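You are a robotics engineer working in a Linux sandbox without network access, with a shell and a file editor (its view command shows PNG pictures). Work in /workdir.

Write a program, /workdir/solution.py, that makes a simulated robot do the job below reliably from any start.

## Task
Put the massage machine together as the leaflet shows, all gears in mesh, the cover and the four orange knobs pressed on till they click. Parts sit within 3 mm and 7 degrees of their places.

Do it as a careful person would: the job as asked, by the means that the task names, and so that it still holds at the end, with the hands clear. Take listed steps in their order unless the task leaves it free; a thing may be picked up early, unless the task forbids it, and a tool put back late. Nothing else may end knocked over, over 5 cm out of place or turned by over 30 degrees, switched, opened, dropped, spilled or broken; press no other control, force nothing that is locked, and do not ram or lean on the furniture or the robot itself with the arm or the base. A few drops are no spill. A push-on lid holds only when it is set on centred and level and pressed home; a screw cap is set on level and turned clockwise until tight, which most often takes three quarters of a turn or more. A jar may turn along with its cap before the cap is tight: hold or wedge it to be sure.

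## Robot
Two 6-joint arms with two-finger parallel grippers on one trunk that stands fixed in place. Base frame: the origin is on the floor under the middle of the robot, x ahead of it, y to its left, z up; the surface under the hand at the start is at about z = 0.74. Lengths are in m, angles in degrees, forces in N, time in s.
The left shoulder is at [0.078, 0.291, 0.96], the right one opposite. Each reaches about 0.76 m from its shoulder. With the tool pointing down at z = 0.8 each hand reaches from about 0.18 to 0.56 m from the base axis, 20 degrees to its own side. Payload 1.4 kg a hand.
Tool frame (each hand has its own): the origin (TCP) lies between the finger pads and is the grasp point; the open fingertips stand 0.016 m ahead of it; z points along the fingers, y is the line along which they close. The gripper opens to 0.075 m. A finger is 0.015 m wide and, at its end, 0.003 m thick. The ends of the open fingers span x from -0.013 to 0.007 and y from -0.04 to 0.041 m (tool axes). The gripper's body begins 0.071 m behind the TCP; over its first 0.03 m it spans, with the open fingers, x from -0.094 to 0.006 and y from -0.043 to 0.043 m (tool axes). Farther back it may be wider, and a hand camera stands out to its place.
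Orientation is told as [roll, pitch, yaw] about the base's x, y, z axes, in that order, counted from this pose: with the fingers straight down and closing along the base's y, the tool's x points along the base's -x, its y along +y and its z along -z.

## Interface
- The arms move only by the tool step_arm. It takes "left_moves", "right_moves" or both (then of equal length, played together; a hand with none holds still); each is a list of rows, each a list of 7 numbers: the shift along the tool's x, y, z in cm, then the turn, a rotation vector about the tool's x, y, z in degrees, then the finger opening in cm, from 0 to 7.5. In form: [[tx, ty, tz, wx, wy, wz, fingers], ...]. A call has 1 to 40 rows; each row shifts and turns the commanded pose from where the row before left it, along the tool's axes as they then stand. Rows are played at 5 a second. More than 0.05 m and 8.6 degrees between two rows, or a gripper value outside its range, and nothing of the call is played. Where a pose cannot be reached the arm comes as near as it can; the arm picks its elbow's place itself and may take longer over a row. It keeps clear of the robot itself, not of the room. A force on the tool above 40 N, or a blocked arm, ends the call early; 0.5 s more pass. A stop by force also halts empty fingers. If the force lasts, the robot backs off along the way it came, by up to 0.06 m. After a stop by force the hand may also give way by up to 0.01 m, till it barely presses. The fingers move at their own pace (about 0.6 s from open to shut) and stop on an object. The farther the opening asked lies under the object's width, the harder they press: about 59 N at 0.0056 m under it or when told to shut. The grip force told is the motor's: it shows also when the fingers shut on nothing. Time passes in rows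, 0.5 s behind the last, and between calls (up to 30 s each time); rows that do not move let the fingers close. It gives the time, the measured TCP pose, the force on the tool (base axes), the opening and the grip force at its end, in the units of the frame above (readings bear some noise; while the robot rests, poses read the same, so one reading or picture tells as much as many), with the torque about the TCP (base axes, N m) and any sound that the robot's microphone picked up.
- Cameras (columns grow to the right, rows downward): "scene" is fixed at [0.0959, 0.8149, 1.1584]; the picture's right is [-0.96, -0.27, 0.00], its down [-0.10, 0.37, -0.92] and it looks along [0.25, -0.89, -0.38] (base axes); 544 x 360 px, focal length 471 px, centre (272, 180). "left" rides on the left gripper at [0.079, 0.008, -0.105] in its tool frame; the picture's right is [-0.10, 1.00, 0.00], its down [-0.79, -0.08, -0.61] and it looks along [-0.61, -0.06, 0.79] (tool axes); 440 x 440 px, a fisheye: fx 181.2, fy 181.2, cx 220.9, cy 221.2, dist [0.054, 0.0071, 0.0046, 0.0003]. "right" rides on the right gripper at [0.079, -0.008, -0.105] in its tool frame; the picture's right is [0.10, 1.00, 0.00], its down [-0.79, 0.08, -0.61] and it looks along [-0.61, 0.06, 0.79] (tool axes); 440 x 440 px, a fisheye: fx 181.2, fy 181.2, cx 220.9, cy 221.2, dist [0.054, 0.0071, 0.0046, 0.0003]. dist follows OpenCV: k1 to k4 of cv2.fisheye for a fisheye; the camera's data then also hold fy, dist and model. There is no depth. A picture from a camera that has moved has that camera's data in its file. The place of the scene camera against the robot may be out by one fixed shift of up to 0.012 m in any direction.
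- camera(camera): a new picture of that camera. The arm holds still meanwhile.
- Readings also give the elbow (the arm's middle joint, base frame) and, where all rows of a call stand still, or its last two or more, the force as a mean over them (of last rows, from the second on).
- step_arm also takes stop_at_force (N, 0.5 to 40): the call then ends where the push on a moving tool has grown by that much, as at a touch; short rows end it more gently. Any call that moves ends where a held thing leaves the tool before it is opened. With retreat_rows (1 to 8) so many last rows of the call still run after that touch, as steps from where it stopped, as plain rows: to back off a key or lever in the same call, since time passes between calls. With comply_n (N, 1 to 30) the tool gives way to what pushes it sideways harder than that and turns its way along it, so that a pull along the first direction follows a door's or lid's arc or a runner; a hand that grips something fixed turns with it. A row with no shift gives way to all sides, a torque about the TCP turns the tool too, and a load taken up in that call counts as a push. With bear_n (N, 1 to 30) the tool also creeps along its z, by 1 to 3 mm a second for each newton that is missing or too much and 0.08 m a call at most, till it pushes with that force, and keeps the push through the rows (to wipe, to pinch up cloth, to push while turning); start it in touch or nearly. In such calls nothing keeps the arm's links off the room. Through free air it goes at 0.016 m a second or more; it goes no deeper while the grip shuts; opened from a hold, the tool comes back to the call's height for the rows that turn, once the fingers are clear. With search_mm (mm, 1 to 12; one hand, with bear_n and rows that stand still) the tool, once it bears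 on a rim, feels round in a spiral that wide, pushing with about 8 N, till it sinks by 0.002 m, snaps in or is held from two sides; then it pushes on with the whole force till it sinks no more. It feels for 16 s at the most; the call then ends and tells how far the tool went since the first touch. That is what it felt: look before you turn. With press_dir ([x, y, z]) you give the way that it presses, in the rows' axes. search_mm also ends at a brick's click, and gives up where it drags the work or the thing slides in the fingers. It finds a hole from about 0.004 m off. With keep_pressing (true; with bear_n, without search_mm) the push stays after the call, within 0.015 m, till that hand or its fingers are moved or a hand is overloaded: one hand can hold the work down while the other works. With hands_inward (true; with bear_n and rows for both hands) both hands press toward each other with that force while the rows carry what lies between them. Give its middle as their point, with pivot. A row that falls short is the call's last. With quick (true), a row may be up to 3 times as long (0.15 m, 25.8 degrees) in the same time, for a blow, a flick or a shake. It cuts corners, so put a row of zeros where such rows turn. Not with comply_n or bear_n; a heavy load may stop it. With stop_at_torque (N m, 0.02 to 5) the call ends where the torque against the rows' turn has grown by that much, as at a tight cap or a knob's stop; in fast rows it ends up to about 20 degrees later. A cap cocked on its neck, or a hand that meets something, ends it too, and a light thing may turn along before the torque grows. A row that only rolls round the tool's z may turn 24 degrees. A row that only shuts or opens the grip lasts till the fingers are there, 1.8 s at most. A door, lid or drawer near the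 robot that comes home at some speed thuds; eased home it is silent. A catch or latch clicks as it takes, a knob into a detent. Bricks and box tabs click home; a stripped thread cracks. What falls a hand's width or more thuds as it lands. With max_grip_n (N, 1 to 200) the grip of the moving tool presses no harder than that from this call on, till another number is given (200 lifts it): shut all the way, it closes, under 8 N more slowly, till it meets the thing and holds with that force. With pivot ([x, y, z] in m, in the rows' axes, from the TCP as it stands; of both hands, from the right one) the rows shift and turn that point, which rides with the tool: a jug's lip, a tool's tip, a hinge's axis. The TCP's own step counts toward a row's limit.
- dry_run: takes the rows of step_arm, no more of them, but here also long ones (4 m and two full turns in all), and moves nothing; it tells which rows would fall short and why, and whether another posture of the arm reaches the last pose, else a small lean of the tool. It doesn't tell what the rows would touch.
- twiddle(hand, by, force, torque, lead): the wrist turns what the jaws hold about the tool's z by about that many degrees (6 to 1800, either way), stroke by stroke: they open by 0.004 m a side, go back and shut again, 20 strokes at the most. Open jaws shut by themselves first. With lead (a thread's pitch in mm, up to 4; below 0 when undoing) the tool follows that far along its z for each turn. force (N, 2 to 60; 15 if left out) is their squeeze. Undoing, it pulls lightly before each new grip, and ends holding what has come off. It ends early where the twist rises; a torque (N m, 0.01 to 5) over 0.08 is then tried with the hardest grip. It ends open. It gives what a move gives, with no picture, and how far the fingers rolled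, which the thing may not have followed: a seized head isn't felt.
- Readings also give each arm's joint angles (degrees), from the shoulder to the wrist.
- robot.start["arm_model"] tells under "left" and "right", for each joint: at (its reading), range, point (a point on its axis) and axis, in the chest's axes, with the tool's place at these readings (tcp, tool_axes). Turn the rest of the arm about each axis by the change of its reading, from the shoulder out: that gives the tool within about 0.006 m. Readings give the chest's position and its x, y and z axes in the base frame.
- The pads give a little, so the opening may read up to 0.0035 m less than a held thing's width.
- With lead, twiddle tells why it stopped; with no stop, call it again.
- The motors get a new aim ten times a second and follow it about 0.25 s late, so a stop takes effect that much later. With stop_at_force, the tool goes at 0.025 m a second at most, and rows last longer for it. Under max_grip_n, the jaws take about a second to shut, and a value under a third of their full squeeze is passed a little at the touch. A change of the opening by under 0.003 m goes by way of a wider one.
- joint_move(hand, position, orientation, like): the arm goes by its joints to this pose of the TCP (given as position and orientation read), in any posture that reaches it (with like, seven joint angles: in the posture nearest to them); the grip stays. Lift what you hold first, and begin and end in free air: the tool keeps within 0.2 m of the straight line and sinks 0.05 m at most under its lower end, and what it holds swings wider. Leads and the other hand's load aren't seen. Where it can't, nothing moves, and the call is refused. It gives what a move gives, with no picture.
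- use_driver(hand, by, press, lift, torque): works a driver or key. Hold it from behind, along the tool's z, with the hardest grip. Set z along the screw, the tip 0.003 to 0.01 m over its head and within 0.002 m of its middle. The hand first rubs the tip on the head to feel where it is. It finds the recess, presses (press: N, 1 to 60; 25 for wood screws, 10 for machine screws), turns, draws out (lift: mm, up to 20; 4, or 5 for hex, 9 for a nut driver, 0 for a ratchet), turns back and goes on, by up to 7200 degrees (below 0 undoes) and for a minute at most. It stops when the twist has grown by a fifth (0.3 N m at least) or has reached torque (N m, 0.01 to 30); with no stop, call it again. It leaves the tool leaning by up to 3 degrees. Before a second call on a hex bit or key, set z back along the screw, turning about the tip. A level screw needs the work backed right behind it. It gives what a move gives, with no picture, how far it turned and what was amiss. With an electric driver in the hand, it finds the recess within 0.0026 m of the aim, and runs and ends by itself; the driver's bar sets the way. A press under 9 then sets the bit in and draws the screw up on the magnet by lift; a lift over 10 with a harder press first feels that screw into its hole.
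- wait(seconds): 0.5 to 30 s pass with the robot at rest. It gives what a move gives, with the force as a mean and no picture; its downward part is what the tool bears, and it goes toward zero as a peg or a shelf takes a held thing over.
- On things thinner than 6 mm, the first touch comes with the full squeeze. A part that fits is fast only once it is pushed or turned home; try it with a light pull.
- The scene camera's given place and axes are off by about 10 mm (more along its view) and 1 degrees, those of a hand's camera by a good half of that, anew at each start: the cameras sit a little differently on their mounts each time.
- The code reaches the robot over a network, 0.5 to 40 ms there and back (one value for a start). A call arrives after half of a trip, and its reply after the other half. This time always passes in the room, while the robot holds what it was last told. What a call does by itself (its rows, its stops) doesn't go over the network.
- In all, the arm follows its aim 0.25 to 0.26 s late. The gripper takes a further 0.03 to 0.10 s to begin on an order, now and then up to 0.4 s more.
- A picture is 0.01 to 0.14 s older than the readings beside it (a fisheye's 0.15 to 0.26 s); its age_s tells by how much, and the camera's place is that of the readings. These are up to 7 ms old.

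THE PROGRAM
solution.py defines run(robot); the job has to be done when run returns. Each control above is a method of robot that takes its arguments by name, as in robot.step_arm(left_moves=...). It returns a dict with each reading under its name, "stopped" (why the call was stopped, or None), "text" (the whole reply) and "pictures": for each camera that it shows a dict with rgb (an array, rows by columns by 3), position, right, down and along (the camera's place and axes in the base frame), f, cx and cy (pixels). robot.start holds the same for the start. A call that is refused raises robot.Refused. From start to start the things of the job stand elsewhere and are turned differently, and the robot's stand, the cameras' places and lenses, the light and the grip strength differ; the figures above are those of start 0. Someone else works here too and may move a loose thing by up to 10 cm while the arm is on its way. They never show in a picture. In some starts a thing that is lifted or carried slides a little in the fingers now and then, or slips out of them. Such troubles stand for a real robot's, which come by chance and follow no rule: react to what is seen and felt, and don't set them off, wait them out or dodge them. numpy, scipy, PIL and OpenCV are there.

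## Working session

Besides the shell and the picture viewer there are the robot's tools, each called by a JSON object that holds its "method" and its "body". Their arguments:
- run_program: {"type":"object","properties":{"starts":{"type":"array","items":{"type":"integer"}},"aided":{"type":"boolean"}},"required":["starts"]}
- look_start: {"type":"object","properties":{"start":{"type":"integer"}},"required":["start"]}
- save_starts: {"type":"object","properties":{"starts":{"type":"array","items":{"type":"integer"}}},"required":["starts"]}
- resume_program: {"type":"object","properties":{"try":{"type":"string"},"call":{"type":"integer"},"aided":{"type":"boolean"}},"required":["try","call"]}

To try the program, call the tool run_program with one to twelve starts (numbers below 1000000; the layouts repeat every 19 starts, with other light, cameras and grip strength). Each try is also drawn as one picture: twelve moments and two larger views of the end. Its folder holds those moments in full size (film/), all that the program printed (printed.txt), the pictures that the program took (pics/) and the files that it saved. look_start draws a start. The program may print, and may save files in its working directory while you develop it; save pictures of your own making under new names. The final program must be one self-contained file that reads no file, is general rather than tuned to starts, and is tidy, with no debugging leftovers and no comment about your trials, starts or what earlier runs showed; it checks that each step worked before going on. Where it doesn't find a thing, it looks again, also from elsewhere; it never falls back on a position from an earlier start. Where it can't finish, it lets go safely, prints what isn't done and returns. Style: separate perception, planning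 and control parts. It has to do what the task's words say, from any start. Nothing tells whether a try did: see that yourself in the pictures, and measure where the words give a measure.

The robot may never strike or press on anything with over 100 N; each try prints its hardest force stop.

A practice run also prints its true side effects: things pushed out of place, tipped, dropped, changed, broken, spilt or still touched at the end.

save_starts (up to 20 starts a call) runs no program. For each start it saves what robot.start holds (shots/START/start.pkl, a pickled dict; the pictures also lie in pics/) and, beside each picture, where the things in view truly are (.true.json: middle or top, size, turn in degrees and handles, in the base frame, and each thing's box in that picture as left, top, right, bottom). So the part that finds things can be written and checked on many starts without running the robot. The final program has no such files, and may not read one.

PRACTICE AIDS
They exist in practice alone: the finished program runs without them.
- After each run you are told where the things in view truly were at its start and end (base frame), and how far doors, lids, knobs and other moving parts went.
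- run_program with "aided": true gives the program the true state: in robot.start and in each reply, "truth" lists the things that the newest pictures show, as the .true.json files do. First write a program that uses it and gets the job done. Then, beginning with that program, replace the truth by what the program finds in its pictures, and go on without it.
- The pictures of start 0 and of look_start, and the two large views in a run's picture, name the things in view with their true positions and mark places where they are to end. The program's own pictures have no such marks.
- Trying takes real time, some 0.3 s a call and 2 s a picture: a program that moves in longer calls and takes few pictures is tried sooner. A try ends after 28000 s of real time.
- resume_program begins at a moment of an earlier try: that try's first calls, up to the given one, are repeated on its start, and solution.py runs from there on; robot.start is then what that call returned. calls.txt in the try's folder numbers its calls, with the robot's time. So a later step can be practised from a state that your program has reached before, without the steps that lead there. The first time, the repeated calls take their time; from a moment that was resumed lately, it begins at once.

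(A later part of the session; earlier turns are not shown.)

```bash
cd /workdir; cat src/20_edges.py src/25_solids.py src/30_shapes.py
```

```text
# ----------------------------------------------------------------------------
# Perception: pictures, and fitting the edges of a shape to them
# ----------------------------------------------------------------------------
STEP, RIDGE, VALLEY, LIGHT, DARK, COOL, WARM, RED, NONE = range(9)  # how an edge looks, going inward
WIDE = ((8, 4), (5, 2), (3, 1), (2, 0.6))  # search range and tolerance of each pass, in pixels
NARROW = WIDE[1:]
WIDEST = ((12, 6),) + WIDE


class Picture:
    """A fisheye picture with its lens; `pose` is where the camera is believed to be."""

    def __init__(self, data, gains=(1, 1, 1)):
        u, _, v = np.linalg.svd(np.c_[data["right"], data["down"], data["along"]])
        self.told = pose(u @ v, np.array(data["position"]) * 1000)
        self.pose = self.told
        self.focal, self.dist = data["f"], np.array(data["dist"])
        self.centre = np.array([data["cx"], data["cy"]])
        self.rgb = cv2.GaussianBlur(np.asarray(data["rgb"], np.float32), (0, 0), 0.5) * np.float32(gains)
        rows, cols = np.indices(self.rgb.shape[:2])
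        self.size = len(rows)
        self.inside = np.hypot(cols - (self.size - 1) / 2, rows - (self.size - 1) / 2) < self.size / 2 - 5
        self.usable = self.inside.copy()

    def _stretch(self, angle):
        return np.polyval(np.r_[self.dist[::-1], 1], angle ** 2)

    def project(self, points):
        """Pixels of points given in the camera's axes."""
        r = np.hypot(points[..., 0], points[..., 1]) + 1e-12
        angle = np.arctan2(r, points[..., 2])
        return points[..., :2] * (self.focal * angle * self._stretch(angle) / r)[..., None] + self.centre

    def pixels(self, points):
        return self.project(apply(inv(self.pose), points))

    def rays(self, pixels):
        m = (np.asarray(pixels, float) - self.centre) / self.focal
        d = np.linalg.norm(m, axis=-1, keepdims=True) + 1e-12
        angle = d
        for _ in range(10):
            angle = d / self._stretch(angle)
        return np.concatenate([m * np.sin(angle) / d, np.cos(angle)], -1) @ self.pose[:3, :3].T

    def on_level(self, pixels, z):
        """Where the rays of these pixels meet a height."""
        rays = self.rays(pixels)
        return self.pose[:3, 3] + rays * (z - self.pose[2, 3]) / rays[..., 2:]

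    def sample(self, pixels):
        p = np.asarray(pixels, np.float32)
        grid = p.reshape(-1, p.shape[-2], 2)
        out = cv2.remap(self.rgb, grid, None, cv2.INTER_CUBIC, borderMode=cv2.BORDER_REPLICATE)
        return out.reshape(p.shape[:-1] + (3,))

    def shows(self, pixels):
        p = np.clip(np.rint(pixels), 0, self.size - 1).astype(int)
        return self.usable[p[..., 1], p[..., 0]]

    def steepness(self, points):
        """1 for points straight under the camera, 0 for those level with it."""
        return unit(self.pose[:3, 3] - points)[..., 2]

    def hide(self, outlines, grow=2):
        """Rules out what lies behind these polygons, given in the camera's axes."""
        mask = np.zeros(self.usable.shape, np.uint8)
        for corners in outlines:
            dense = np.linspace(corners, np.roll(corners, -1, 0), 5, endpoint=False, axis=1).reshape(-1, 3)
            cv2.fillPoly(mask, [np.rint(self.project(dense) * 16).astype(np.int32)], 1, shift=4)
        disc = cv2.getStructuringElement(cv2.MORPH_ELLIPSE, (2 * grow + 1,) * 2)
        self.usable = self.usable & (cv2.dilate(mask, disc) == 0)

    def without(self, clouds):
        """The same picture with the convex hulls of these clouds of points in the base frame ruled out."""
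        outlines = []
        for cloud in clouds:
            cloud = apply(inv(self.pose), cloud)
            outlines.append(cloud[cv2.convexHull(self.project(cloud).astype(np.float32), returnPoints=False)[:, 0]])
        other = copy.copy(self)
        other.hide(outlines)
        return other

    def without_platform(self, front):
        """The same picture with all ruled out that the robot's platform may hide."""
        pixels = np.stack(np.meshgrid(*[np.arange(2, self.size, 5)] * 2), -1)
        clear = np.all([apply(inv(front), self.on_level(pixels, z))[..., 0] > 2 for z in PLATFORM], 0)
        other = copy.copy(self)
        other.usable = self.usable & (cv2.resize(clear.astype(np.uint8), self.usable.shape) > 0)
        return other

    def table_gains(self):
        """Gains of the three colours that make the table grey."""
        points = np.stack(np.meshgrid(np.arange(250, 600, 10), np.arange(-250, 400, 10), TABLE), -1)[:, :, 0]
        pixels = self.pixels(points)
        colour = np.median(self.sample(pixels)[self.shows(pixels)], 0) + 1
        return colour.mean() / colour


def edge_candidates(picture, pixels, normals, kinds, reach, count):
    """Offsets and weights of the strongest matching edges across each point."""
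    offsets = np.arange(-reach - 2.5, reach + 2.51, 0.5)
    across = pixels[:, None] + offsets[None, :, None] * normals[:, None]
    along = (normals[:, ::-1] * (1, -1))[:, None]
    colour = sum(picture.sample(across + t * along) for t in (-1.2, 0, 1.2)) / 3
    grey = colour.mean(-1)
    d = colour[:, 6:-4] - colour[:, 4:-6]
    ridge = 0.6 * (grey[:, 5:-5] - (grey[:, 1:-9] + grey[:, 9:-1]) / 2)
    light, cool = d.mean(-1), 2.5 * (d[..., 2] - d[..., 0])
    looks = [np.sqrt((d ** 2).mean(-1)), ridge, -ridge, light, -light, cool, -cool, 0.8 * (d[..., 0] - d[..., 1])]
    row = np.arange(len(kinds))
    strength = np.stack(looks)[kinds, row]
    middle = strength[:, 1:-1]
    peaks = np.zeros_like(strength)
    peaks[:, 1:-1] = np.where((middle > strength[:, :-2]) & (middle >= strength[:, 2:]), middle, 0)
    peaks *= picture.shows(across[:, 5:-5]) / (grey[:, 5:-5] + 25)
    best = np.argsort(-peaks, 1)[:, :count]
    weights = np.clip((peaks[row[:, None], best] - 0.012) / 0.06, 0, 1)
    best = np.clip(best, 1, strength.shape[1] - 2)
    a, b, c = (strength[row[:, None], best + k] for k in (-1, 0, 1))
    return offsets[5 + best] + 0.5 * np.clip(0.5 * (a - c) / np.minimum(a - 2 * b + c, -1e-6), -0.5, 0.5), weights


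class Fit:
    """A shape's pose in a camera's axes, the share of its edges found, and what they tell about the pose."""

    def __init__(self, seen):
        self.seen, self.score, self.count = seen, 0.0, 0
        self.info, self.pull = np.zeros((6, 6)), np.zeros(6)
        self.kinds, self.found = np.zeros(0, int), np.zeros(0)

    def share(self, *kinds, least=30):
        """The score of some kinds of edge alone; it is low where few of them are in view."""
        found = self.found[np.isin(self.kinds, kinds)] if kinds else self.found
        return found.sum() / max(len(found), least)


def fit_edges(picture, seen, shape, spread, passes=WIDE, prior=None):
    """Moves a shape till its edges lie on the picture's; `spread` is the doubt about the prior pose."""
    prior = seen if prior is None else prior
    stiffness = np.linalg.inv(covariance(spread))
    fit = Fit(seen)
    for reach, tolerance in passes:
        points, tangents, kinds = shape(inv(fit.seen)[:3, 3])
        pixels = picture.project(apply(fit.seen, points))
        keep = picture.shows(pixels)
        if keep.sum() < 10:
            return Fit(seen)
        points, tangents, kinds, pixels = points[keep], tangents[keep], kinds[keep], pixels[keep]
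        normals = unit(picture.project(apply(fit.seen, points + 0.1 * tangents)) - pixels)[:, ::-1] * (1, -1)
        offsets, weights = edge_candidates(picture, pixels, normals, kinds, reach, 3 if reach < 6 else 5)

        def across(moved):
            return ((picture.project(apply(fit.seen, moved)) - pixels) * normals).sum(-1)

        slope = (across(points + 0.01 * np.eye(3)[:, None]) / 0.01).T
        jacobian = np.c_[slope, np.cross(points, slope)]
        for _ in range(4):
            errors = offsets - across(points)[:, None]
            likely = weights * np.exp(-0.5 * (errors / tolerance) ** 2)
            total = likely.sum(1) + 1e-9
            weighted = jacobian.T * (total / (total + 0.3)) / (2 * tolerance) ** 2
            fit.info, pull = weighted @ jacobian, weighted @ ((likely * errors).sum(1) / total)
            step = np.linalg.solve(fit.info + stiffness, pull - stiffness @ change(prior, fit.seen))
            fit.seen, fit.pull = fit.seen @ nudge(step), pull - fit.info @ step
        fit.kinds, fit.found = kinds, likely.max(1)
        fit.score, fit.count = fit.found.mean(), len(points)
    return fit


def best_fit(picture, guesses, shape, spread, passes=WIDE, prior=None):
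    return max((fit_edges(picture, g, shape, spread, passes, prior) for g in guesses), key=lambda f: f.score)


def line(a, b, count, kind):
    a, b = np.array(a, float), np.array(b, float)
    points = a + (np.arange(count)[:, None] + 0.5) / count * (b - a)
    return points, np.tile(unit(b - a), (count, 1)), np.full(count, kind)


def arc(centre, radius, z, count, kind, start=0, end=360):
    a = np.radians(start + (end - start) * (np.arange(count) + 0.5) / count)
    points = np.c_[centre[0] + radius * np.cos(a), centre[1] + radius * np.sin(a), np.full(count, z)]
    return points, np.c_[-np.sin(a), np.cos(a), np.zeros(count)], np.full(count, kind)


def join(curves):
    return tuple(np.concatenate(part) for part in zip(*curves))


def only(curve, keep):
    return tuple(part[keep] for part in curve)


def rounded(a, b, radius, z, kind, gap=5.0):
    """Rectangle with half sides a and b and round corners."""
    curves = []
    for turn, (u, v) in enumerate(((a, b), (b, a), (a, b), (b, a))):
        side = [line((u, radius - v, z), (u, v - radius, z), max(2, int(2 * (v - radius) / gap)), kind)]
        if radius:
            side.append(arc((u - radius, v - radius), radius, z, 5, kind, 0, 90))
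        points, tangents, kinds = join(side)
        r = rot_z(turn * np.pi / 2).T
        curves.append((points @ r, tangents @ r, kinds))
    return join(curves)


def facing(curve, eye):
    """How far the upright wall under each point of an outline is turned to the eye."""
    view = unit(eye - curve[0])
    return curve[1][:, 1] * view[:, 0] - curve[1][:, 0] * view[:, 1]
# ----------------------------------------------------------------------------
# Perception: solids made of upright prisms, and which of their edges show
# ----------------------------------------------------------------------------
def circle(radius, centre=(0, 0), count=32):
    return arc(centre, radius, 0, count, STEP)[0][:, :2]


def oblong(a, b, radius=0.0, pieces=(8, 8)):
    """Outline of a rectangle with half sides a and b and round corners."""
    outline = []
    for turn, (u, v) in enumerate(((a, b), (b, a), (a, b), (b, a))):
        side = np.linspace((u, radius - v), (u, v - radius), pieces[turn % 2], endpoint=False)
        if radius:
            angles = np.linspace(0, np.pi / 2, 4 if radius > 3 else 1, endpoint=False)
            side = np.vstack([side, (u - radius, v - radius) + radius * np.c_[np.cos(angles), np.sin(angles)]])
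        outline.append(side @ rot_z(turn * np.pi / 2)[:2, :2].T)
    return np.vstack(outline)


def cog(teeth, root, tip, foot, crest):
    """Outline of a gear with a tooth on the x axis; foot and crest are the tooth's half widths."""
    flank = np.linspace((np.sqrt(root ** 2 - foot ** 2), -foot), (tip, -crest), 3)
    tooth = np.vstack([flank, flank[::-1] * (1, -1)])
    return np.vstack([tooth @ rot_z(2 * np.pi * k / teeth)[:2, :2].T for k in range(teeth)])


class Prism:
    """`look` is how its outline looks against other things, `crease` how it looks against its own solid."""

    def __init__(self, outline, low, high, look=STEP, crease=STEP, sides=True):
        self.outline, self.low, self.high = outline, low, high
        self.look, self.crease, self.sides = look, crease, sides

    def at(self, z, outline=None):
        outline = self.outline if outline is None else outline
        return np.c_[outline, np.full(len(outline), z)]

    def edges(self, eye):
        """Points, tangents, whether each is turned to the eye, and whether it is part of the prism's outline."""
        ahead = np.roll(self.outline, -1, 0)
        middles, tangents = (self.outline + ahead) / 2, self.at(0, unit(ahead - self.outline))
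        turned = facing((self.at(self.low, middles), tangents), eye)
        flips = np.sign(np.roll(turned, 1)) - np.sign(turned)
        always = np.ones(len(middles), bool)
        rows = [(self.at(self.high, middles), tangents, always, turned < 0.05),
                (self.at(self.low, middles), tangents, turned > 0.08, always)]
        if self.sides:
            upright = np.outer(np.where(flips > 0, 1, -1), (0, 0, 1))
            steep = np.hypot(*eye[:2]) > 0.15 * eye[2]
            rows += [(self.at(self.low + u * (self.high - self.low)), upright, (flips != 0) & steep, always)
                     for u in (0.2, 0.4, 0.6, 0.8)]
        return join(rows)


class Solid:
    """A part's shape. Called with the eye's place, it gives the edges that show from there."""

    CELL = 0.25

    def __init__(self, *prisms, marks=()):
        self.prisms, self.marks = prisms, marks
        self.height = max(p.high for p in prisms)
        self.radius = max(np.linalg.norm(p.outline, axis=1).max() for p in prisms)
        self.half = int(self.radius / self.CELL) + 3
        self.relief = np.full((2 * self.half + 1,) * 2, -1.0, np.float32)
        for p in sorted(prisms, key=lambda p: p.high):
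            corners = np.rint((p.outline / self.CELL + self.half) * 16).astype(np.int32)
            cv2.fillPoly(self.relief, [corners], float(p.high), shift=4)
        self.relief = cv2.erode(self.relief, np.ones((3, 3)))

    def _blocked(self, points, towards, steps):
        path = points[:, None] + steps[:, None] * towards[:, None]
        cells = np.clip(np.rint(path[..., :2] / self.CELL).astype(int) + self.half, 0, 2 * self.half)
        return ((self.relief[cells[..., 1], cells[..., 0]] > path[..., 2]) & (path[..., 2] > 0)).any(1)

    def all_edges(self, eye):
        rows, steps = [], np.geomspace(0.8, 1.6 * self.height, 24)
        for prism in self.prisms:
            points, tangents, turned, outer = prism.edges(eye)
            view = unit(eye - points)
            outward = unit(np.cross(tangents, view) + 1e-9)
            free = outer & ~self._blocked(points + 0.6 * outward, -view, steps)
            kinds = np.where(free, prism.look, prism.crease)
            rows.append((points, tangents, kinds, turned & (kinds != NONE)))
        rows += [(*mark, np.ones(len(mark[0]), bool)) for mark in self.marks]
        points, tangents, kinds, shown = join(rows)
        shown[shown] = ~self._blocked(points[shown], unit(eye - points[shown]), steps)
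        return points, tangents, kinds, shown

    def __call__(self, eye):
        *curve, shown = self.all_edges(eye)
        return only(curve, shown)

    def hulls(self):
        return [np.vstack([p.at(p.low), p.at(p.high)]) for p in self.prisms]


class Ball(Solid):
    """A ball with a flat foot."""

    def __init__(self, radius, centre, look):
        levels = centre + radius * np.array([0.45, 0.75, 0.92, 1.0])
        super().__init__(*[Prism(circle(radius * u, count=16), 0, z) for u, z in zip((1, 0.89, 0.66, 0.39), levels)])
        self.centre, self.look = np.array([0, 0, centre]), look

    def all_edges(self, eye):
        distance = np.linalg.norm(eye - self.centre)
        view = unit(eye - self.centre)
        u = unit(np.cross((0.6, 0.8, 0), view))
        axes = np.array([u, np.cross(view, u), view])
        points, tangents, kinds = arc((0, 0), self.radius * np.sqrt(1 - (self.radius / distance) ** 2),
                                      self.radius ** 2 / distance, 60, self.look)
        points = points @ axes + self.centre
        return points, tangents @ axes, kinds, points[:, 2] > 0.3
# ----------------------------------------------------------------------------
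# Perception: the shapes of the fingers and of the machine's parts
# ----------------------------------------------------------------------------
FINGER = np.array([(5.5, 0, 16), (5.5, 2.85, 16), (4.7, 7.1, -6.3), (6.4, 14.3, -29.3), (6.9, 23.2, -52.3),
                   (6.9, 26, -62), (-20, 26, -62), (-60, 2.5, -62), (-51.8, 2.46, -35.3),
                   (-22.7, 0.33, -3.3), (-5.9, 0, 16)])
MOTOR_RING = (-15.1, 27.8)
POSTS = (-60.15, -15.05, 15.05, 60.15)


def nominal_mount(hand):
    along = unit(np.array([-0.61, -0.0612 * SIDE[hand], 0.79]))
    right = np.array([-0.1 * SIDE[hand], 0.995, 0])
    right = unit(right - along * (right @ along))
    return pose(np.c_[right, np.cross(along, right), along], (79, 8 * SIDE[hand], -105.2))


def gripper_outlines(opening):
    """Polygons in the tool's axes that cover the gripper in its own camera's picture."""
    outlines = [np.array([(7, -44, -60), (7, 44, -60), (-12, 50, -110), (-12, 34, -200),
                          (-12, -34, -200), (-12, -50, -110)], float)]
    for s in (1, -1):
        finger = (FINGER + (0, opening / 2, 0)) * (1, s, 1)
        outlines += [finger, np.vstack([finger[:6], (6.9, s * (opening / 2 + 1), -62)])]
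    return outlines


def fingers_shape(opening):
    edges = (((5.5, 3.15, 14), (4.7, 7.1, -6.3), 7), ((4.7, 7.6, -8.3), (6.4, 14.3, -29.3), 8),
             ((6.4, 14.3, -29.3), (6.9, 23.2, -52.3), 10), ((5.5, 0.5, 16), (5.5, 1.1, 16), 3),
             ((-4.9, 0, 16), (3.5, 0, 16), 3), ((-22.7, 0.33, -3.3), (-6.9, 0, 15), 8),
             ((-51.8, 2.46, -35.3), (-22.7, 0.33, -3.3), 10))
    points, tangents, kinds = join([line(a, b, n, LIGHT) for a, b, n in edges])
    points = points + (0, opening / 2, 0)
    both = join([(points, tangents, kinds), (points * (1, -1, 1), tangents * (-1, 1, -1), kinds)])
    return lambda eye: both


def seen_over_rim(points, eye):
    at_rim = points + (50 - points[:, 2:]) / (eye[2] - points[:, 2:]) * (eye - points)
    return (np.abs(at_rim[:, 0]) < 105) & (np.abs(at_rim[:, 1]) < 70)


def housing_shape():
    outer, inner = rounded(109.2, 74.45, 14.4, 50, COOL), rounded(106.7, 71.95, 11.9, 50, DARK)
    foot = rounded(107.6, 72.85, 14.4, 0.4, COOL, 6.5)
    fittings = [arc(MOTOR_RING, 17.95, 18.05, 36, RIDGE), line((-39.7, -27.8, 8.3), (-37.95, 11.9, 8.3), 12, VALLEY),
                line((39.6, -27.8, 8.3), (36, 17.9, 8.3), 14, VALLEY), line((34, 20.5, 8.3), (7.9, 29, 8.3), 10, VALLEY)]
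    for s in (1, -1):
        fittings += [line((s * 27.9, -31.8, 18.2), (s * 27.9, -53.7, 18.2), 10, RIDGE),
                     line((s * 14, -29.8, 18.2), (s * 26, -29.8, 18.2), 6, RIDGE),
                     line((s * 14, -55.7, 18.2), (s * 26, -55.7, 18.2), 6, RIDGE)]
    fittings = join(fittings)

    def shape(eye):
        return join([only(outer, facing(outer, eye) < -0.02), inner, only(foot, facing(foot, eye) > 0.05),
                     only(fittings, seen_over_rim(fittings[0], eye))])
    return shape


def moved_shape(shape, place):
    def moved(eye):
        points, tangents, kinds = shape(apply(inv(place), eye))
        return apply(place, points), tangents @ place[:3, :3].T, kinds
    return moved
```

```bash
cd /workdir; cat src/35_finding.py src/40_calibration.py; cat dev/harness.py; cat dev/sum.py
```

```text
# ----------------------------------------------------------------------------
# Perception: finding the loose parts and the leaflet
# ----------------------------------------------------------------------------
MAP_CELL = 2.0


class TopView:
    """A picture redrawn on a level grid of points, in logarithms of colour."""

    def __init__(self, picture, points):
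        pixels, steepness = picture.pixels(points), picture.steepness(points)
        self.shown = (picture.shows(pixels) & (steepness > 0.4)).astype(np.float32)
        self.weight = cv2.blur(self.shown, (11, 11)) ** 2 * steepness ** 4
        self.colour = np.log(np.maximum(picture.sample(pixels), 0) + 8)
        self.grey = self.colour.mean(-1)

    def ring_mean(self, values, inner, outer, waves=0):
        """Mean of the values on a ring round each cell, or the size of a wave that runs round the ring."""
        steps = np.arange(-np.ceil(outer / MAP_CELL), np.ceil(outer / MAP_CELL) + 1) * MAP_CELL
        offsets = steps + 1j * steps[:, None]
        ring = ((np.abs(offsets) >= inner) & (np.abs(offsets) <= outer)) * np.exp(1j * waves * np.angle(offsets))

        def total(image, kernel):
            return cv2.filter2D(image.astype(np.float32), -1, kernel, borderType=cv2.BORDER_CONSTANT)

        covered = np.maximum(total(self.shown, np.abs(ring)), 0.6 * np.abs(ring).sum())
        mean = total(values * self.shown, ring.real) / covered
        return np.hypot(mean, total(values * self.shown, ring.imag) / covered) if waves else mean


def by_colour(red, blue, width, inner, outer, gain=1):
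    def spot(view):
        tint = view.colour[..., ::2] - view.colour[..., 1:2]
        alike = np.exp(-0.5 * ((tint - (red, blue)) ** 2).sum(-1) / width ** 2)
        return gain * (view.ring_mean(alike, 0, inner) - view.ring_mean(alike, outer, outer + 6))
    return spot


def by_darkness(view):
    blurred = cv2.GaussianBlur(view.grey, (0, 0), 1)
    darker = np.clip((cv2.dilate(blurred * view.shown, np.ones((41, 41))) - view.grey - 0.35) / 0.4, 0, 1)
    tint = np.abs(view.colour[..., 0] - view.colour[..., 2])
    return view.ring_mean(darker * (tint < 0.35), 12, 40) - view.ring_mean(darker, 48, 54)


def by_teeth(view):
    fine = np.clip(view.grey - cv2.GaussianBlur(view.grey, (0, 0), 2), -0.12, 0.12)
    return 65 * view.ring_mean(fine, 27, 32, 24)


class Kind:
    """A sort of part. It looks the same after a turn by `period`; `spot` marks it in a top view at `level`.

    Its turn is sought in `turns` steps over `span`, and then in `copies` steps over the whole period.
    """

    def __init__(self, name, count, solid, period, level, spot, turns, span=None, copies=1):
        self.name, self.count, self.solid, self.period = name, count, solid, period * DEG
        self.level, self.spot = level, spot
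        self.turns = np.arange(turns) * (span or period) * DEG / turns
        self.copies = np.arange(copies) * self.period / copies
        self.passes = WIDE if turns > 6 else NARROW

    def fit(self, picture, place, spread, turn_known=False):
        """Fits the shape near a place in the base frame. Its apparent size says little about its distance."""
        prior, doubt = inv(picture.pose) @ place, covariance(spread)
        ray = np.r_[0.04 * (inv(prior)[:3, 3] - (0, 0, self.level)), 0, 0, 0]
        loose = doubt + np.outer(ray, ray)
        if turn_known:
            fit = fit_edges(picture, prior, self.solid, loose, NARROW)
        else:
            fit = best_fit(picture, [prior @ pose(rot_z(a)) for a in self.turns], self.solid, loose, self.passes)
            nearby = [fit.seen @ shift(*at) for at in ((0, 0), *circle(9, count=6))]
            fit = best_fit(picture, nearby, self.solid, loose, self.passes)
            fit = best_fit(picture, [fit.seen @ pose(rot_z(a)) for a in self.copies], self.solid, loose, NARROW[1:])
            prior = prior @ pose(rot_z(yaw_of(inv(prior) @ fit.seen)))
            fit = fit_edges(picture, fit.seen, self.solid, loose, NARROW[1:], prior)
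        fit.place = picture.pose @ prior @ nudge(doubt @ np.linalg.solve(loose, change(prior, fit.seen)))
        return fit


BATTERY = Kind("battery", 1, Solid(Prism(oblong(25.6, 10.6, 0, (10, 22)), 0.3, 33.6, COOL)),
               180, 20, by_colour(-0.44, 0.5, 0.2, 28, 44, 2), 12)
MOTOR = Kind("motor", 1, Solid(Prism(circle(16, count=48), 0, 18.5),
                               Prism(cog(10, 10, 14.4, 2.1, 0.95), 19, 29, WARM, sides=False),
                               Prism(circle(7, count=24), 29, 39.7, WARM)),
             36, 27, by_colour(0.3, -1.1, 0.33, 8, 24), 3)
IDLER = Kind("idler", 2, Solid(Prism(cog(12, 12.6, 17, 2.1, 1.3), 0, 8, RED, sides=False),
                               Prism(circle(8.1, count=24), 8, 20, RED)),
             30, 10, by_colour(0.95, -0.13, 0.28, 11, 24), 3)
DRIVE = Kind("drive gear", 2, Solid(Prism(cog(24, 27.7, 32, 2.1, 1.4), 0, 8, LIGHT, LIGHT, sides=False),
                                    Prism(circle(11.1), 8, 32), Prism(oblong(6.1, 6.1, 0, (5, 5)), 32, 42)),
             90, 8, by_teeth, 3, span=15, copies=6)
COVER = Kind("cover", 1, Solid(Prism(oblong(110, 75, 14.3, (24, 36)), 6.3, 9.6),
                               Prism(oblong(10.5, 49.6, 1.6, (24, 6)), 9.6, 24.3),
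                               marks=[arc((s * 60.15, 0), 12.3, 9.6, 28, STEP) for s in (1, -1)]),
             180, 9, None, 1)
DISC = Kind("disc", 2, Solid(Prism(circle(43.1, count=80), 0, 6, DARK), Prism(circle(11.25), 6, 21.7, DARK),
                             *[Prism(circle(4, (s * 29, 0), 12), 6, 15, STEP, LIGHT) for s in (1, -1)]),
            180, 6, by_darkness, 1, copies=18)
KNOB = Kind("knob", 4, Ball(14.3, 12.5, RED), 360, 13, by_colour(0.5, -0.52, 0.17, 10, 22), 1)
KINDS = (BATTERY, MOTOR, IDLER, DRIVE, COVER, DISC, KNOB)
ON_TABLE = (8, 8, 1.5, 0.008, 0.008, 0.3)


def upright(place):
    return flat(place[0, 3], place[1, 3], yaw_of(place))


def find_parts(pictures, kind, low, high, count):
    """Places of parts of this kind on the table between two corners, the surest first."""
    if kind is COVER:
        for picture in pictures[::-1]:
            for guess in box_places(picture, TABLE + kind.level, 4):
                fit = fit_edges(picture, inv(picture.pose) @ flat(*guess), kind.solid, ON_TABLE, WIDEST)
                if fit.share(least=200) > 0.6:
                    return [upright(picture.pose @ fit.seen)]
        return []
    axes = [np.arange(a - kind.solid.radius - 15, b + kind.solid.radius + 15, MAP_CELL) for a, b in zip(low, high)]
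    points = np.stack(np.meshgrid(*axes, TABLE + kind.level), -1)[:, :, 0]
    views = [TopView(picture, points) for picture in pictures]
    marks = sum(view.weight * np.maximum(kind.spot(view), 0) for view in views)
    marks = cv2.GaussianBlur(marks / (sum(view.weight for view in views) + 0.1), (0, 0), 1)
    inside = ((points[..., :2] > low) & (points[..., :2] < high)).all(-1)
    peaks = np.argwhere((marks == cv2.dilate(marks, np.ones((13, 13)))) & (marks > 0.2) & inside)
    found = []
    for r, c in sorted(peaks, key=lambda cell: -marks[tuple(cell)])[:count + 3]:
        nearest = np.argsort([-view.weight[r, c] for view in views])[:2]
        fits = [kind.fit(pictures[i], flat(*points[r, c, :2]), ON_TABLE) for i in nearest]
        fit = max(fits, key=lambda f: f.share(least=40))
        sureness = fit.share(least=40) * np.sqrt(marks[r, c])
        if sureness > 0.3 and fit.share(least=40) > 0.35:
            found.append((sureness, upright(fit.place)))
    return [place for _, place in sorted(found, key=lambda f: -f[0])[:count]]


def box_places(picture, z, count):
    """Places at which the picture shows a rectangle of the housing's size at this height."""
    cell, found = 4.0, []
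    grid = np.stack(np.meshgrid(*[np.arange(-130, 131) * cell] * 2), -1)
    for yaw in np.radians(np.arange(-90, 90, 6)):
        points = np.concatenate([grid @ rot_z(yaw)[:2, :2].T + (420, -60), np.full(grid.shape[:2] + (1,), z)], -1)
        pixels = picture.pixels(points)
        shown = cv2.erode(picture.shows(pixels).astype(np.uint8), np.ones((3, 3)))
        image = np.log(np.maximum(picture.sample(pixels), 0) + 15)
        dx, dy = (np.linalg.norm(cv2.Sobel(image, cv2.CV_32F, *d), axis=-1) for d in ((1, 0), (0, 1)))
        ends = cv2.dilate(cv2.blur(np.clip(dx - 2 * dy, 0, 0.6) * shown, (1, 29)), np.ones((1, 7)))
        sides = cv2.dilate(cv2.blur(np.clip(dy - 2 * dx, 0, 0.6) * shown, (47, 1)), np.ones((7, 1)))
        score = sum(np.sqrt(np.abs(np.roll(ends, s * 27, 1))) + np.sqrt(np.abs(np.roll(sides, s * 18, 0)))
                    for s in (1, -1))
        for r, c in np.argwhere((score == cv2.dilate(score, np.ones((15, 15)))) & (score > 0.8)):
            found.append((score[r, c], *points[r, c, :2], yaw))
    places = []
    for _, x, y, yaw in sorted(found, reverse=True):
        if len(places) < count and all(np.hypot(x - a, y - b) > 20 or abs(wrap(yaw - c, np.pi)) > 0.15
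                                       for a, b, c in places):
            places.append((x, y, yaw))
    return places


def leaflet_points(foot, across, up):
    """Points on the leaflet's sloping face."""
    across, up = np.broadcast_arrays(across, up)
    return apply(foot, np.stack([up * np.cos(60 * DEG), across, up * np.sin(60 * DEG)], -1))


def find_leaflet(pictures):
    """Pose of the middle of the leaflet's foot: there its print looks the same from all sides."""
    across = np.arange(-440, 441, 5.0)

    def agreement(x, yaw):
        points = leaflet_points(flat(x, 0, yaw), across, np.arange(15, 240, 5.0)[:, None])
        prints, shown = [], []
        for picture in pictures:
            pixels = picture.pixels(points)
            grey = np.log(np.maximum(picture.sample(pixels), 0).mean(-1) + 15)
            shown.append(picture.shows(pixels))
            detail = cv2.GaussianBlur(grey, (0, 0), 1) - cv2.GaussianBlur(grey, (0, 0), 4)
            prints.append(np.clip(detail, -0.15, 0.15) * shown[-1])
        shared = (np.sum(prints, 0) ** 2 - np.sum(np.square(prints), 0)) / np.maximum(np.sum(shown, 0), 3) ** 2
        windows = np.convolve(np.sqrt(np.maximum(shared.mean(0), 0)), np.ones(81), "same")
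        return windows.max(), x, yaw, across[windows.argmax()]

    best = max(agreement(x, yaw) for x in np.arange(480, 800, 20) for yaw in (-8 * DEG, 0, 8 * DEG))
    for step in (10, 5):
        best = max(agreement(best[1] + i * step, best[2] + j * step * 0.4 * DEG) for i in (-1, 0, 1) for j in (-1, 0, 1))
    return flat(best[1], 0, best[2]) @ shift(y=best[3] + 10)


def find_platform(pictures):
    """Pose of the front of the robot's platform, from its outline against what lies below."""
    def contrast(x, yaw):
        front, total = flat(x, 0, yaw, 0), 0
        for picture in pictures:
            z = PLATFORM[int(picture.pose[0, 3] < x)]
            points = apply(front, [[(side, y, z) for y in range(-400, 401, 10)] for side in (-1.5, 1.5)])
            pixels = picture.pixels(points)
            grey = np.log(np.maximum(picture.sample(pixels), 0).mean(-1) + 15)
            total += (np.clip(grey[1] - grey[0], -0.3, 0.3) * picture.shows(pixels).all(0)).sum()
        return total, x, yaw

    _, x, yaw = max(contrast(x, yaw) for x in np.arange(140, 186, 1.5) for yaw in np.radians(np.arange(-2, 2.1, 0.5)))
    return flat(x, 0, yaw, 0)
# ----------------------------------------------------------------------------
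# Perception: where the hands truly are, learnt from pictures of the housing
# ----------------------------------------------------------------------------
SLACK = np.radians([0.145, 0.055, 0.03, 0.047, 0.056, 0.05])  # half the play in each joint's gear


class Calibration:
    """Kalman filter over both arms' reading errors and the housing's place on the table."""

    OFFSET, BASE, MOUNT, SAG, PLAY, DRIFT = (slice(6 * i, 6 * i + 6) for i in range(6))
    ARM_MEAN = np.r_[np.radians([0, 0.6, -0.4, 0, 0, 0]), 0, 0, -2.6, 0, -1.05 * DEG, 0, 0.55, [0] * 5,
                     np.radians([0, 0.042, 0.05, 0.475, 2.2, 0]), -SLACK, [0] * 6]
    ARM_SPREAD = np.r_[np.radians([1, 0.5, 0.5, 2.7, 2.3, 2.7]), 12, 4, 2, np.radians([0.35, 0.3, 0.2]),
                       0.3, 0.3, 0.5, [0.3 * DEG] * 3, np.radians([1e-4, 0.015, 0.05, 0.15, 0.3, 1e-4]),
                       [0.03 * DEG] * 6, [0.7] * 3, [0.09 * DEG] * 3]
    ARM = {"left": slice(0, 36), "right": slice(36, 72)}
    HOUSING = slice(72, 75)

    def __init__(self):
        self.state = np.r_[self.ARM_MEAN, self.ARM_MEAN, 400, 0, 0]
        self.doubt = np.diag(np.r_[self.ARM_SPREAD, self.ARM_SPREAD, 1, 1, 1] ** 2)
        self.mounts = {hand: nominal_mount(hand) for hand in SIDE}

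    @property
    def housing(self):
        return flat(*self.state[self.HOUSING])

    def set_housing(self, place, spread=(50, 50, 0.3)):
        self.state[self.HOUSING] = place[0, 3], place[1, 3], yaw_of(place)
        self.doubt[self.HOUSING, :] = self.doubt[:, self.HOUSING] = 0
        self.loosen_housing(spread)

    def loosen_housing(self, spread):
        self.doubt[self.HOUSING, self.HOUSING] += np.diag(np.square(spread))

    def travelled(self, hand, distance):
        """What a picture told about the small unexplained error fades as the arm moves on."""
        keep = np.exp(-(distance + 5) / 80)
        drift = np.arange(72)[self.ARM[hand]][self.DRIFT]
        self.state[drift] *= keep
        self.doubt[drift, :] *= keep
        self.doubt[:, drift] *= keep
        self.doubt[drift, drift] += (1 - keep ** 2) * self.ARM_SPREAD[self.DRIFT] ** 2

    def tool(self, hand, q, play=0.0, state=None):
        """True tool pose for read joint angles; `play` tells on which side each joint's slack lies."""
        x = (self.state if state is None else state)[self.ARM[hand]]
        bent = q + x[self.OFFSET] + x[self.SAG] * gravity_torques(links(hand, q)) + x[self.PLAY] * play
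        shoulder = shift(60, 300 * SIDE[hand], 900)
        flange = shoulder @ nudge(x[self.BASE]) @ inv(shoulder) @ forward(hand, bent)
        return flange @ nudge(x[self.DRIFT] - (0, 0, 2.9, 0, 0, 0))

    def mount(self, hand, state=None):
        x = (self.state if state is None else state)[self.ARM[hand]]
        return nudge(x[self.MOUNT]) @ self.mounts[hand]

    def camera(self, hand, q, play, state=None):
        return self.tool(hand, q, play, state) @ self.mount(hand, state)

    def joints(self, hand, tool, rounds=4):
        """Readings at which the tool truly has this pose, or None."""
        offset = self.state[self.ARM[hand]][self.OFFSET]
        aim = tool
        for _ in range(rounds):
            q = inverse(hand, aim)
            if q is None:
                return None
            q = q - offset
            aim = aim @ inv(self.tool(hand, q)) @ tool
        return q

    def _view(self, hand, q, play, state):
        """The housing's pose in the camera's axes, and its derivative by the state."""
        def seen(x):
            return inv(self.camera(hand, q, play, x)) @ flat(*x[self.HOUSING])

        here, jacobian = seen(state), np.zeros((6, 75))
        for i in np.r_[self.ARM[hand], self.HOUSING]:
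            jacobian[:, i] = change(here, seen(state + 1e-5 * (np.arange(75) == i))) / 1e-5
        return here, jacobian

    def expect(self, hand, q, play):
        seen, jacobian = self._view(hand, q, play, self.state)
        return seen, jacobian @ self.doubt @ jacobian.T

    def learn(self, hand, q, play, fit):
        state = self.state
        for _ in range(5):
            seen, jacobian = self._view(hand, q, play, state)
            doubt = np.linalg.solve(np.eye(75) + self.doubt @ jacobian.T @ fit.info @ jacobian, self.doubt)
            miss = change(seen, fit.seen) + jacobian @ (state - self.state)
            before, state = state, self.state + doubt @ jacobian.T @ (fit.pull + fit.info @ miss)
            if np.abs(jacobian @ (state - before) * (1, 1, 1, 200, 200, 200)).max() < 3:
                break
        self.state, self.doubt = state, (doubt + doubt.T) / 2


def find_mount(picture, hand, opening):
    """The camera's place on the gripper, from the outline of the fingers."""
    prior = inv(nominal_mount(hand))
    along = nominal_mount(hand)[:3, 2]
    guesses = [prior @ pose(at=along * d + aside) for d in (-12, -6, 0, 6, 12)
               for aside in ((0, 0, 0), (0, 5, 0), (0, -5, 0), (4, 0, 3), (-4, 0, -3))]
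    fit = best_fit(picture, guesses, fingers_shape(opening), [6] * 3 + [0.006] * 3, prior=prior)
    return inv(fit.seen), fit.score
import pickle, os, time, traceback, builtins
np.set_printoptions(precision=1,suppress=True,linewidth=200)
def print(*a,**k):
    with open('dev.txt','a') as f: builtins.print(*a,**k,file=f)
U=np.array([1,1,1,57.3,57.3,57.3])
class Logged:
    def __init__(s,robot): s._r=robot; s.start=robot.start; s.Refused=robot.Refused; s.log=[('start',{},robot.start)]; s.notes=[]
    def __getattr__(s,name):
        if name.startswith('__'): raise AttributeError(name)
        def f(**k):
            r=getattr(s._r,name)(**k); s.log.append((name,k,r))
            extra={a:b for a,b in r.items() if not a.startswith(('left_','right_','chest','left joints','right joints')) and a not in('text','time','pictures','truth','taken') and not a.startswith('stopped in') and b is not None}
            if name!='dry_run' and extra or name=='dry_run' and 'would fall' in r['text']: print(f"  #{len(s.log)-1} t{r.get('time')}",name,{a:b for a,b in k.items() if 'moves' not in a and a!='press_dir'},str(extra)[:230])
            return r
        return f
    def note(s,**k): s.notes.append(dict(k,call=len(s.log)-1))
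    def save(s): pickle.dump((s.log,s.notes),open('log.pkl','wb'))
WORD={'battery':'battery','motor':'motor','idler':'idler','drive gear':'drive','cover':'cover','disc':'disc','knob':'knob'}
def true_rel(job,kind,near):
    "true place of the part of this kind nearest to `near` (housing frame)"
    T=job.rig.reply.get('truth') or []
    H=[t for t in T if 'housing' in t['name']]
    if H: job.trueH=flat(H[0]['centre'][0]*1e3,H[0]['centre'][1]*1e3,H[0]['yaw']*DEG)
    if not T or not hasattr(job,'trueH'): return None
    C=[(apply(inv(job.trueH),np.array(t['centre'])*1e3)-(0,0,t['size'][2]*500),t) for t in T if WORD[kind.name] in t['name']]
    if not C: return None
    c,t=min(C,key=lambda c:np.linalg.norm(c[0]-near[:3,3]))
    return np.r_[c-near[:3,3],wrap(t['yaw']*DEG-yaw_of(job.trueH)-yaw_of(near),kind.period)/DEG,t['tilt']]
def wrap_method(cls,name,after=None,before=None):
    old=getattr(cls,name)
    def new(self,*a,**k):
        if before: before(self,*a,**k)
        r=old(self,*a,**k)
        if after: after(self,r,*a,**k)
        return r
    setattr(cls,name,new)
JOB=[None]
def ncall(): return len(JOB[0].rig.robot.log)-1
def held_line(job,arm,tag):
    g=getattr(job,'goal',None)
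    if arm.load is None or g is None: return
    m=inv(job.scene.housing)@arm.tool@arm.load.place
    e=np.r_[m[:3,3]-g[:3,3],change(pose(g[:3,:3]),pose(m[:3,:3]))[3:]/DEG]
    print(f'  #{ncall()} {tag} est',e,'true',true_rel(job,arm.load.kind,g) if tag[:4] in('look','held') else '','F',np.array(arm._value('wrist_force')),'w%.1f'%arm.opening)
def after_look(job,r,arm,*a,**k):
    job.rig.robot.note(kind='look',hand=arm.hand,q=arm.q,play=arm.play,pose=r[0].pose,tool=arm.tool,housing=job.scene.housing,seen=r[1],opening=arm.opening,gains=arm.gains,
        load=arm.load and (arm.load.kind.name,arm.load.place),mounted=[(p.kind.name,p.place) for p in job.scene.mounted],loose=[(p.kind.name,p.place) for p in job.scene.loose])
    held_line(job,arm,'look' if r[1] else 'look(no machine)')
wrap_method(Job,'look',after_look)
wrap_method(Scene,'see_held',lambda s,r,p,arm:held_line(JOB[0],arm,'held' if r else 'held(not seen)'))
wrap_method(Scene,'see_gripped',lambda s,r,p,arm:print(f'  #{ncall()} gripped',r,'w%.1f'%arm.opening,arm.load.place[:3,3]))
wrap_method(Scene,'see_loose',lambda s,r,p,part,k:print(f'  #{ncall()} loose',r,part.place[:2,3],round(yaw_of(part.place)/DEG),'true-est',true_rel(JOB[0],part.kind,inv(s.housing)@part.place)))
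wrap_method(Scene,'take_stock',lambda s,r,*a:print('stock',[(p.kind.name[:3],*p.place[:2,3].round().astype(int).tolist()) for p in s.loose],'housing',s.housing[:2,3],round(yaw_of(s.housing)/DEG),'missing',[k.name for k in KINDS if s.missing(k)]))
wrap_method(Arm,'trim',lambda arm,r,tool,*a,**k:print(f'  #{ncall()} trim',arm.miss0,'->',(arm.tool@shift(z=16)-tool@shift(z=16))[:3,3],change(tool,arm.tool)[3:]/DEG,'n',ncall()-arm.n0),
    lambda arm,tool,*a,**k:arm.__dict__.update(n0=ncall(),miss0=(arm.tool@shift(z=16)-tool@shift(z=16))[:3,3]))
wrap_method(Arm,'bear',lambda arm,r,*a,**k:held_line(JOB[0],arm,'bear%g%s'%(a[0],'w' if len(a)>2 else '')))
def before_pick(job,plan):
    job.goal=None
    print(f"#{ncall()} t{job.rig.reply['time']:.0f} PICK {plan.part.kind.name} {plan.hand} lean {plan.lean/DEG:.0f} heading {wrap(plan.heading)/DEG:.0f} width {plan.grip.width} cost {plan.cost:.1f}",'via table' if plan.stops else '')
wrap_method(Job,'pick',None,before_pick)
def before_grip(arm,opening,**k):
    if opening==0 and JOB[0].plan: print(f'  #{ncall()} at grasp',change(JOB[0].plan.grasp(),arm.tool)[:2],'z %.1f'%(arm.tool-JOB[0].plan.grasp())[2,3])
wrap_method(Arm,'grip',None,before_grip)
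wrap_method(Job,'__init__',lambda job,r,*a:JOB.__setitem__(0,job))
_run=run
def run(robot):
    robot=Logged(robot)
    try: _run(robot)
    except Exception: print(traceback.format_exc());builtins.print('CRASH')
    finally: robot.save()
import sys,glob,re
run=int(sys.argv[1])
for d in sorted(glob.glob(f'/workdir/runs/{run:03d}_start*'),key=lambda d:int(d.split('start')[1])):
    if sys.argv[2:] and d.split('start')[1] not in sys.argv[2:]: continue
    o=[]
    try: lines=open(d+'/dev.txt').read().split('\n')
    except OSError: continue
    for l in lines:
        m=re.match(r'#(\d+) t(\d+) PICK (\w+).*?(left|right) lean (-?\d+).*width ([\d.]+)',l)
        if m: o.append(f" {m[3][:3]}{m[4][0].upper()}{m[5]}{'w' if m[6]=='52' else ''}{'*' if 'via' in l else ''}:")
        elif re.search(r'bear\d+w',l): o.append('w')
        elif re.search(r'bear\d+',l): o.append('b')
        elif "'snap'" in l or "'click'" in l: o.append('!')
        elif "'heard'" in l or 'stopped' in l: o.append('<'+l.split()[0]+l[l.rfind('{'):][:70]+'>')
        elif 'no machine' in l: o.append('n')
        elif 'held(not' in l: o.append('h')
        elif 'gripped False' in l: o.append('g')
        elif 'loose False' in l: o.append('l')
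        elif l.startswith('DONE'): o.append('?' if 'None' in l else '')
        elif l.startswith(('SETBACK','Not done','Traceback','NOTE')) or 'Error' in l: o.append(' ['+l.replace('SETBACK ','')[:70]+']')
        elif l.startswith('stock') and not l.endswith('[]'): o.append(' {'+l[l.rfind('missing'):]+'}')
    print(d.split('start')[1]+':',''.join(o)[:900])
```

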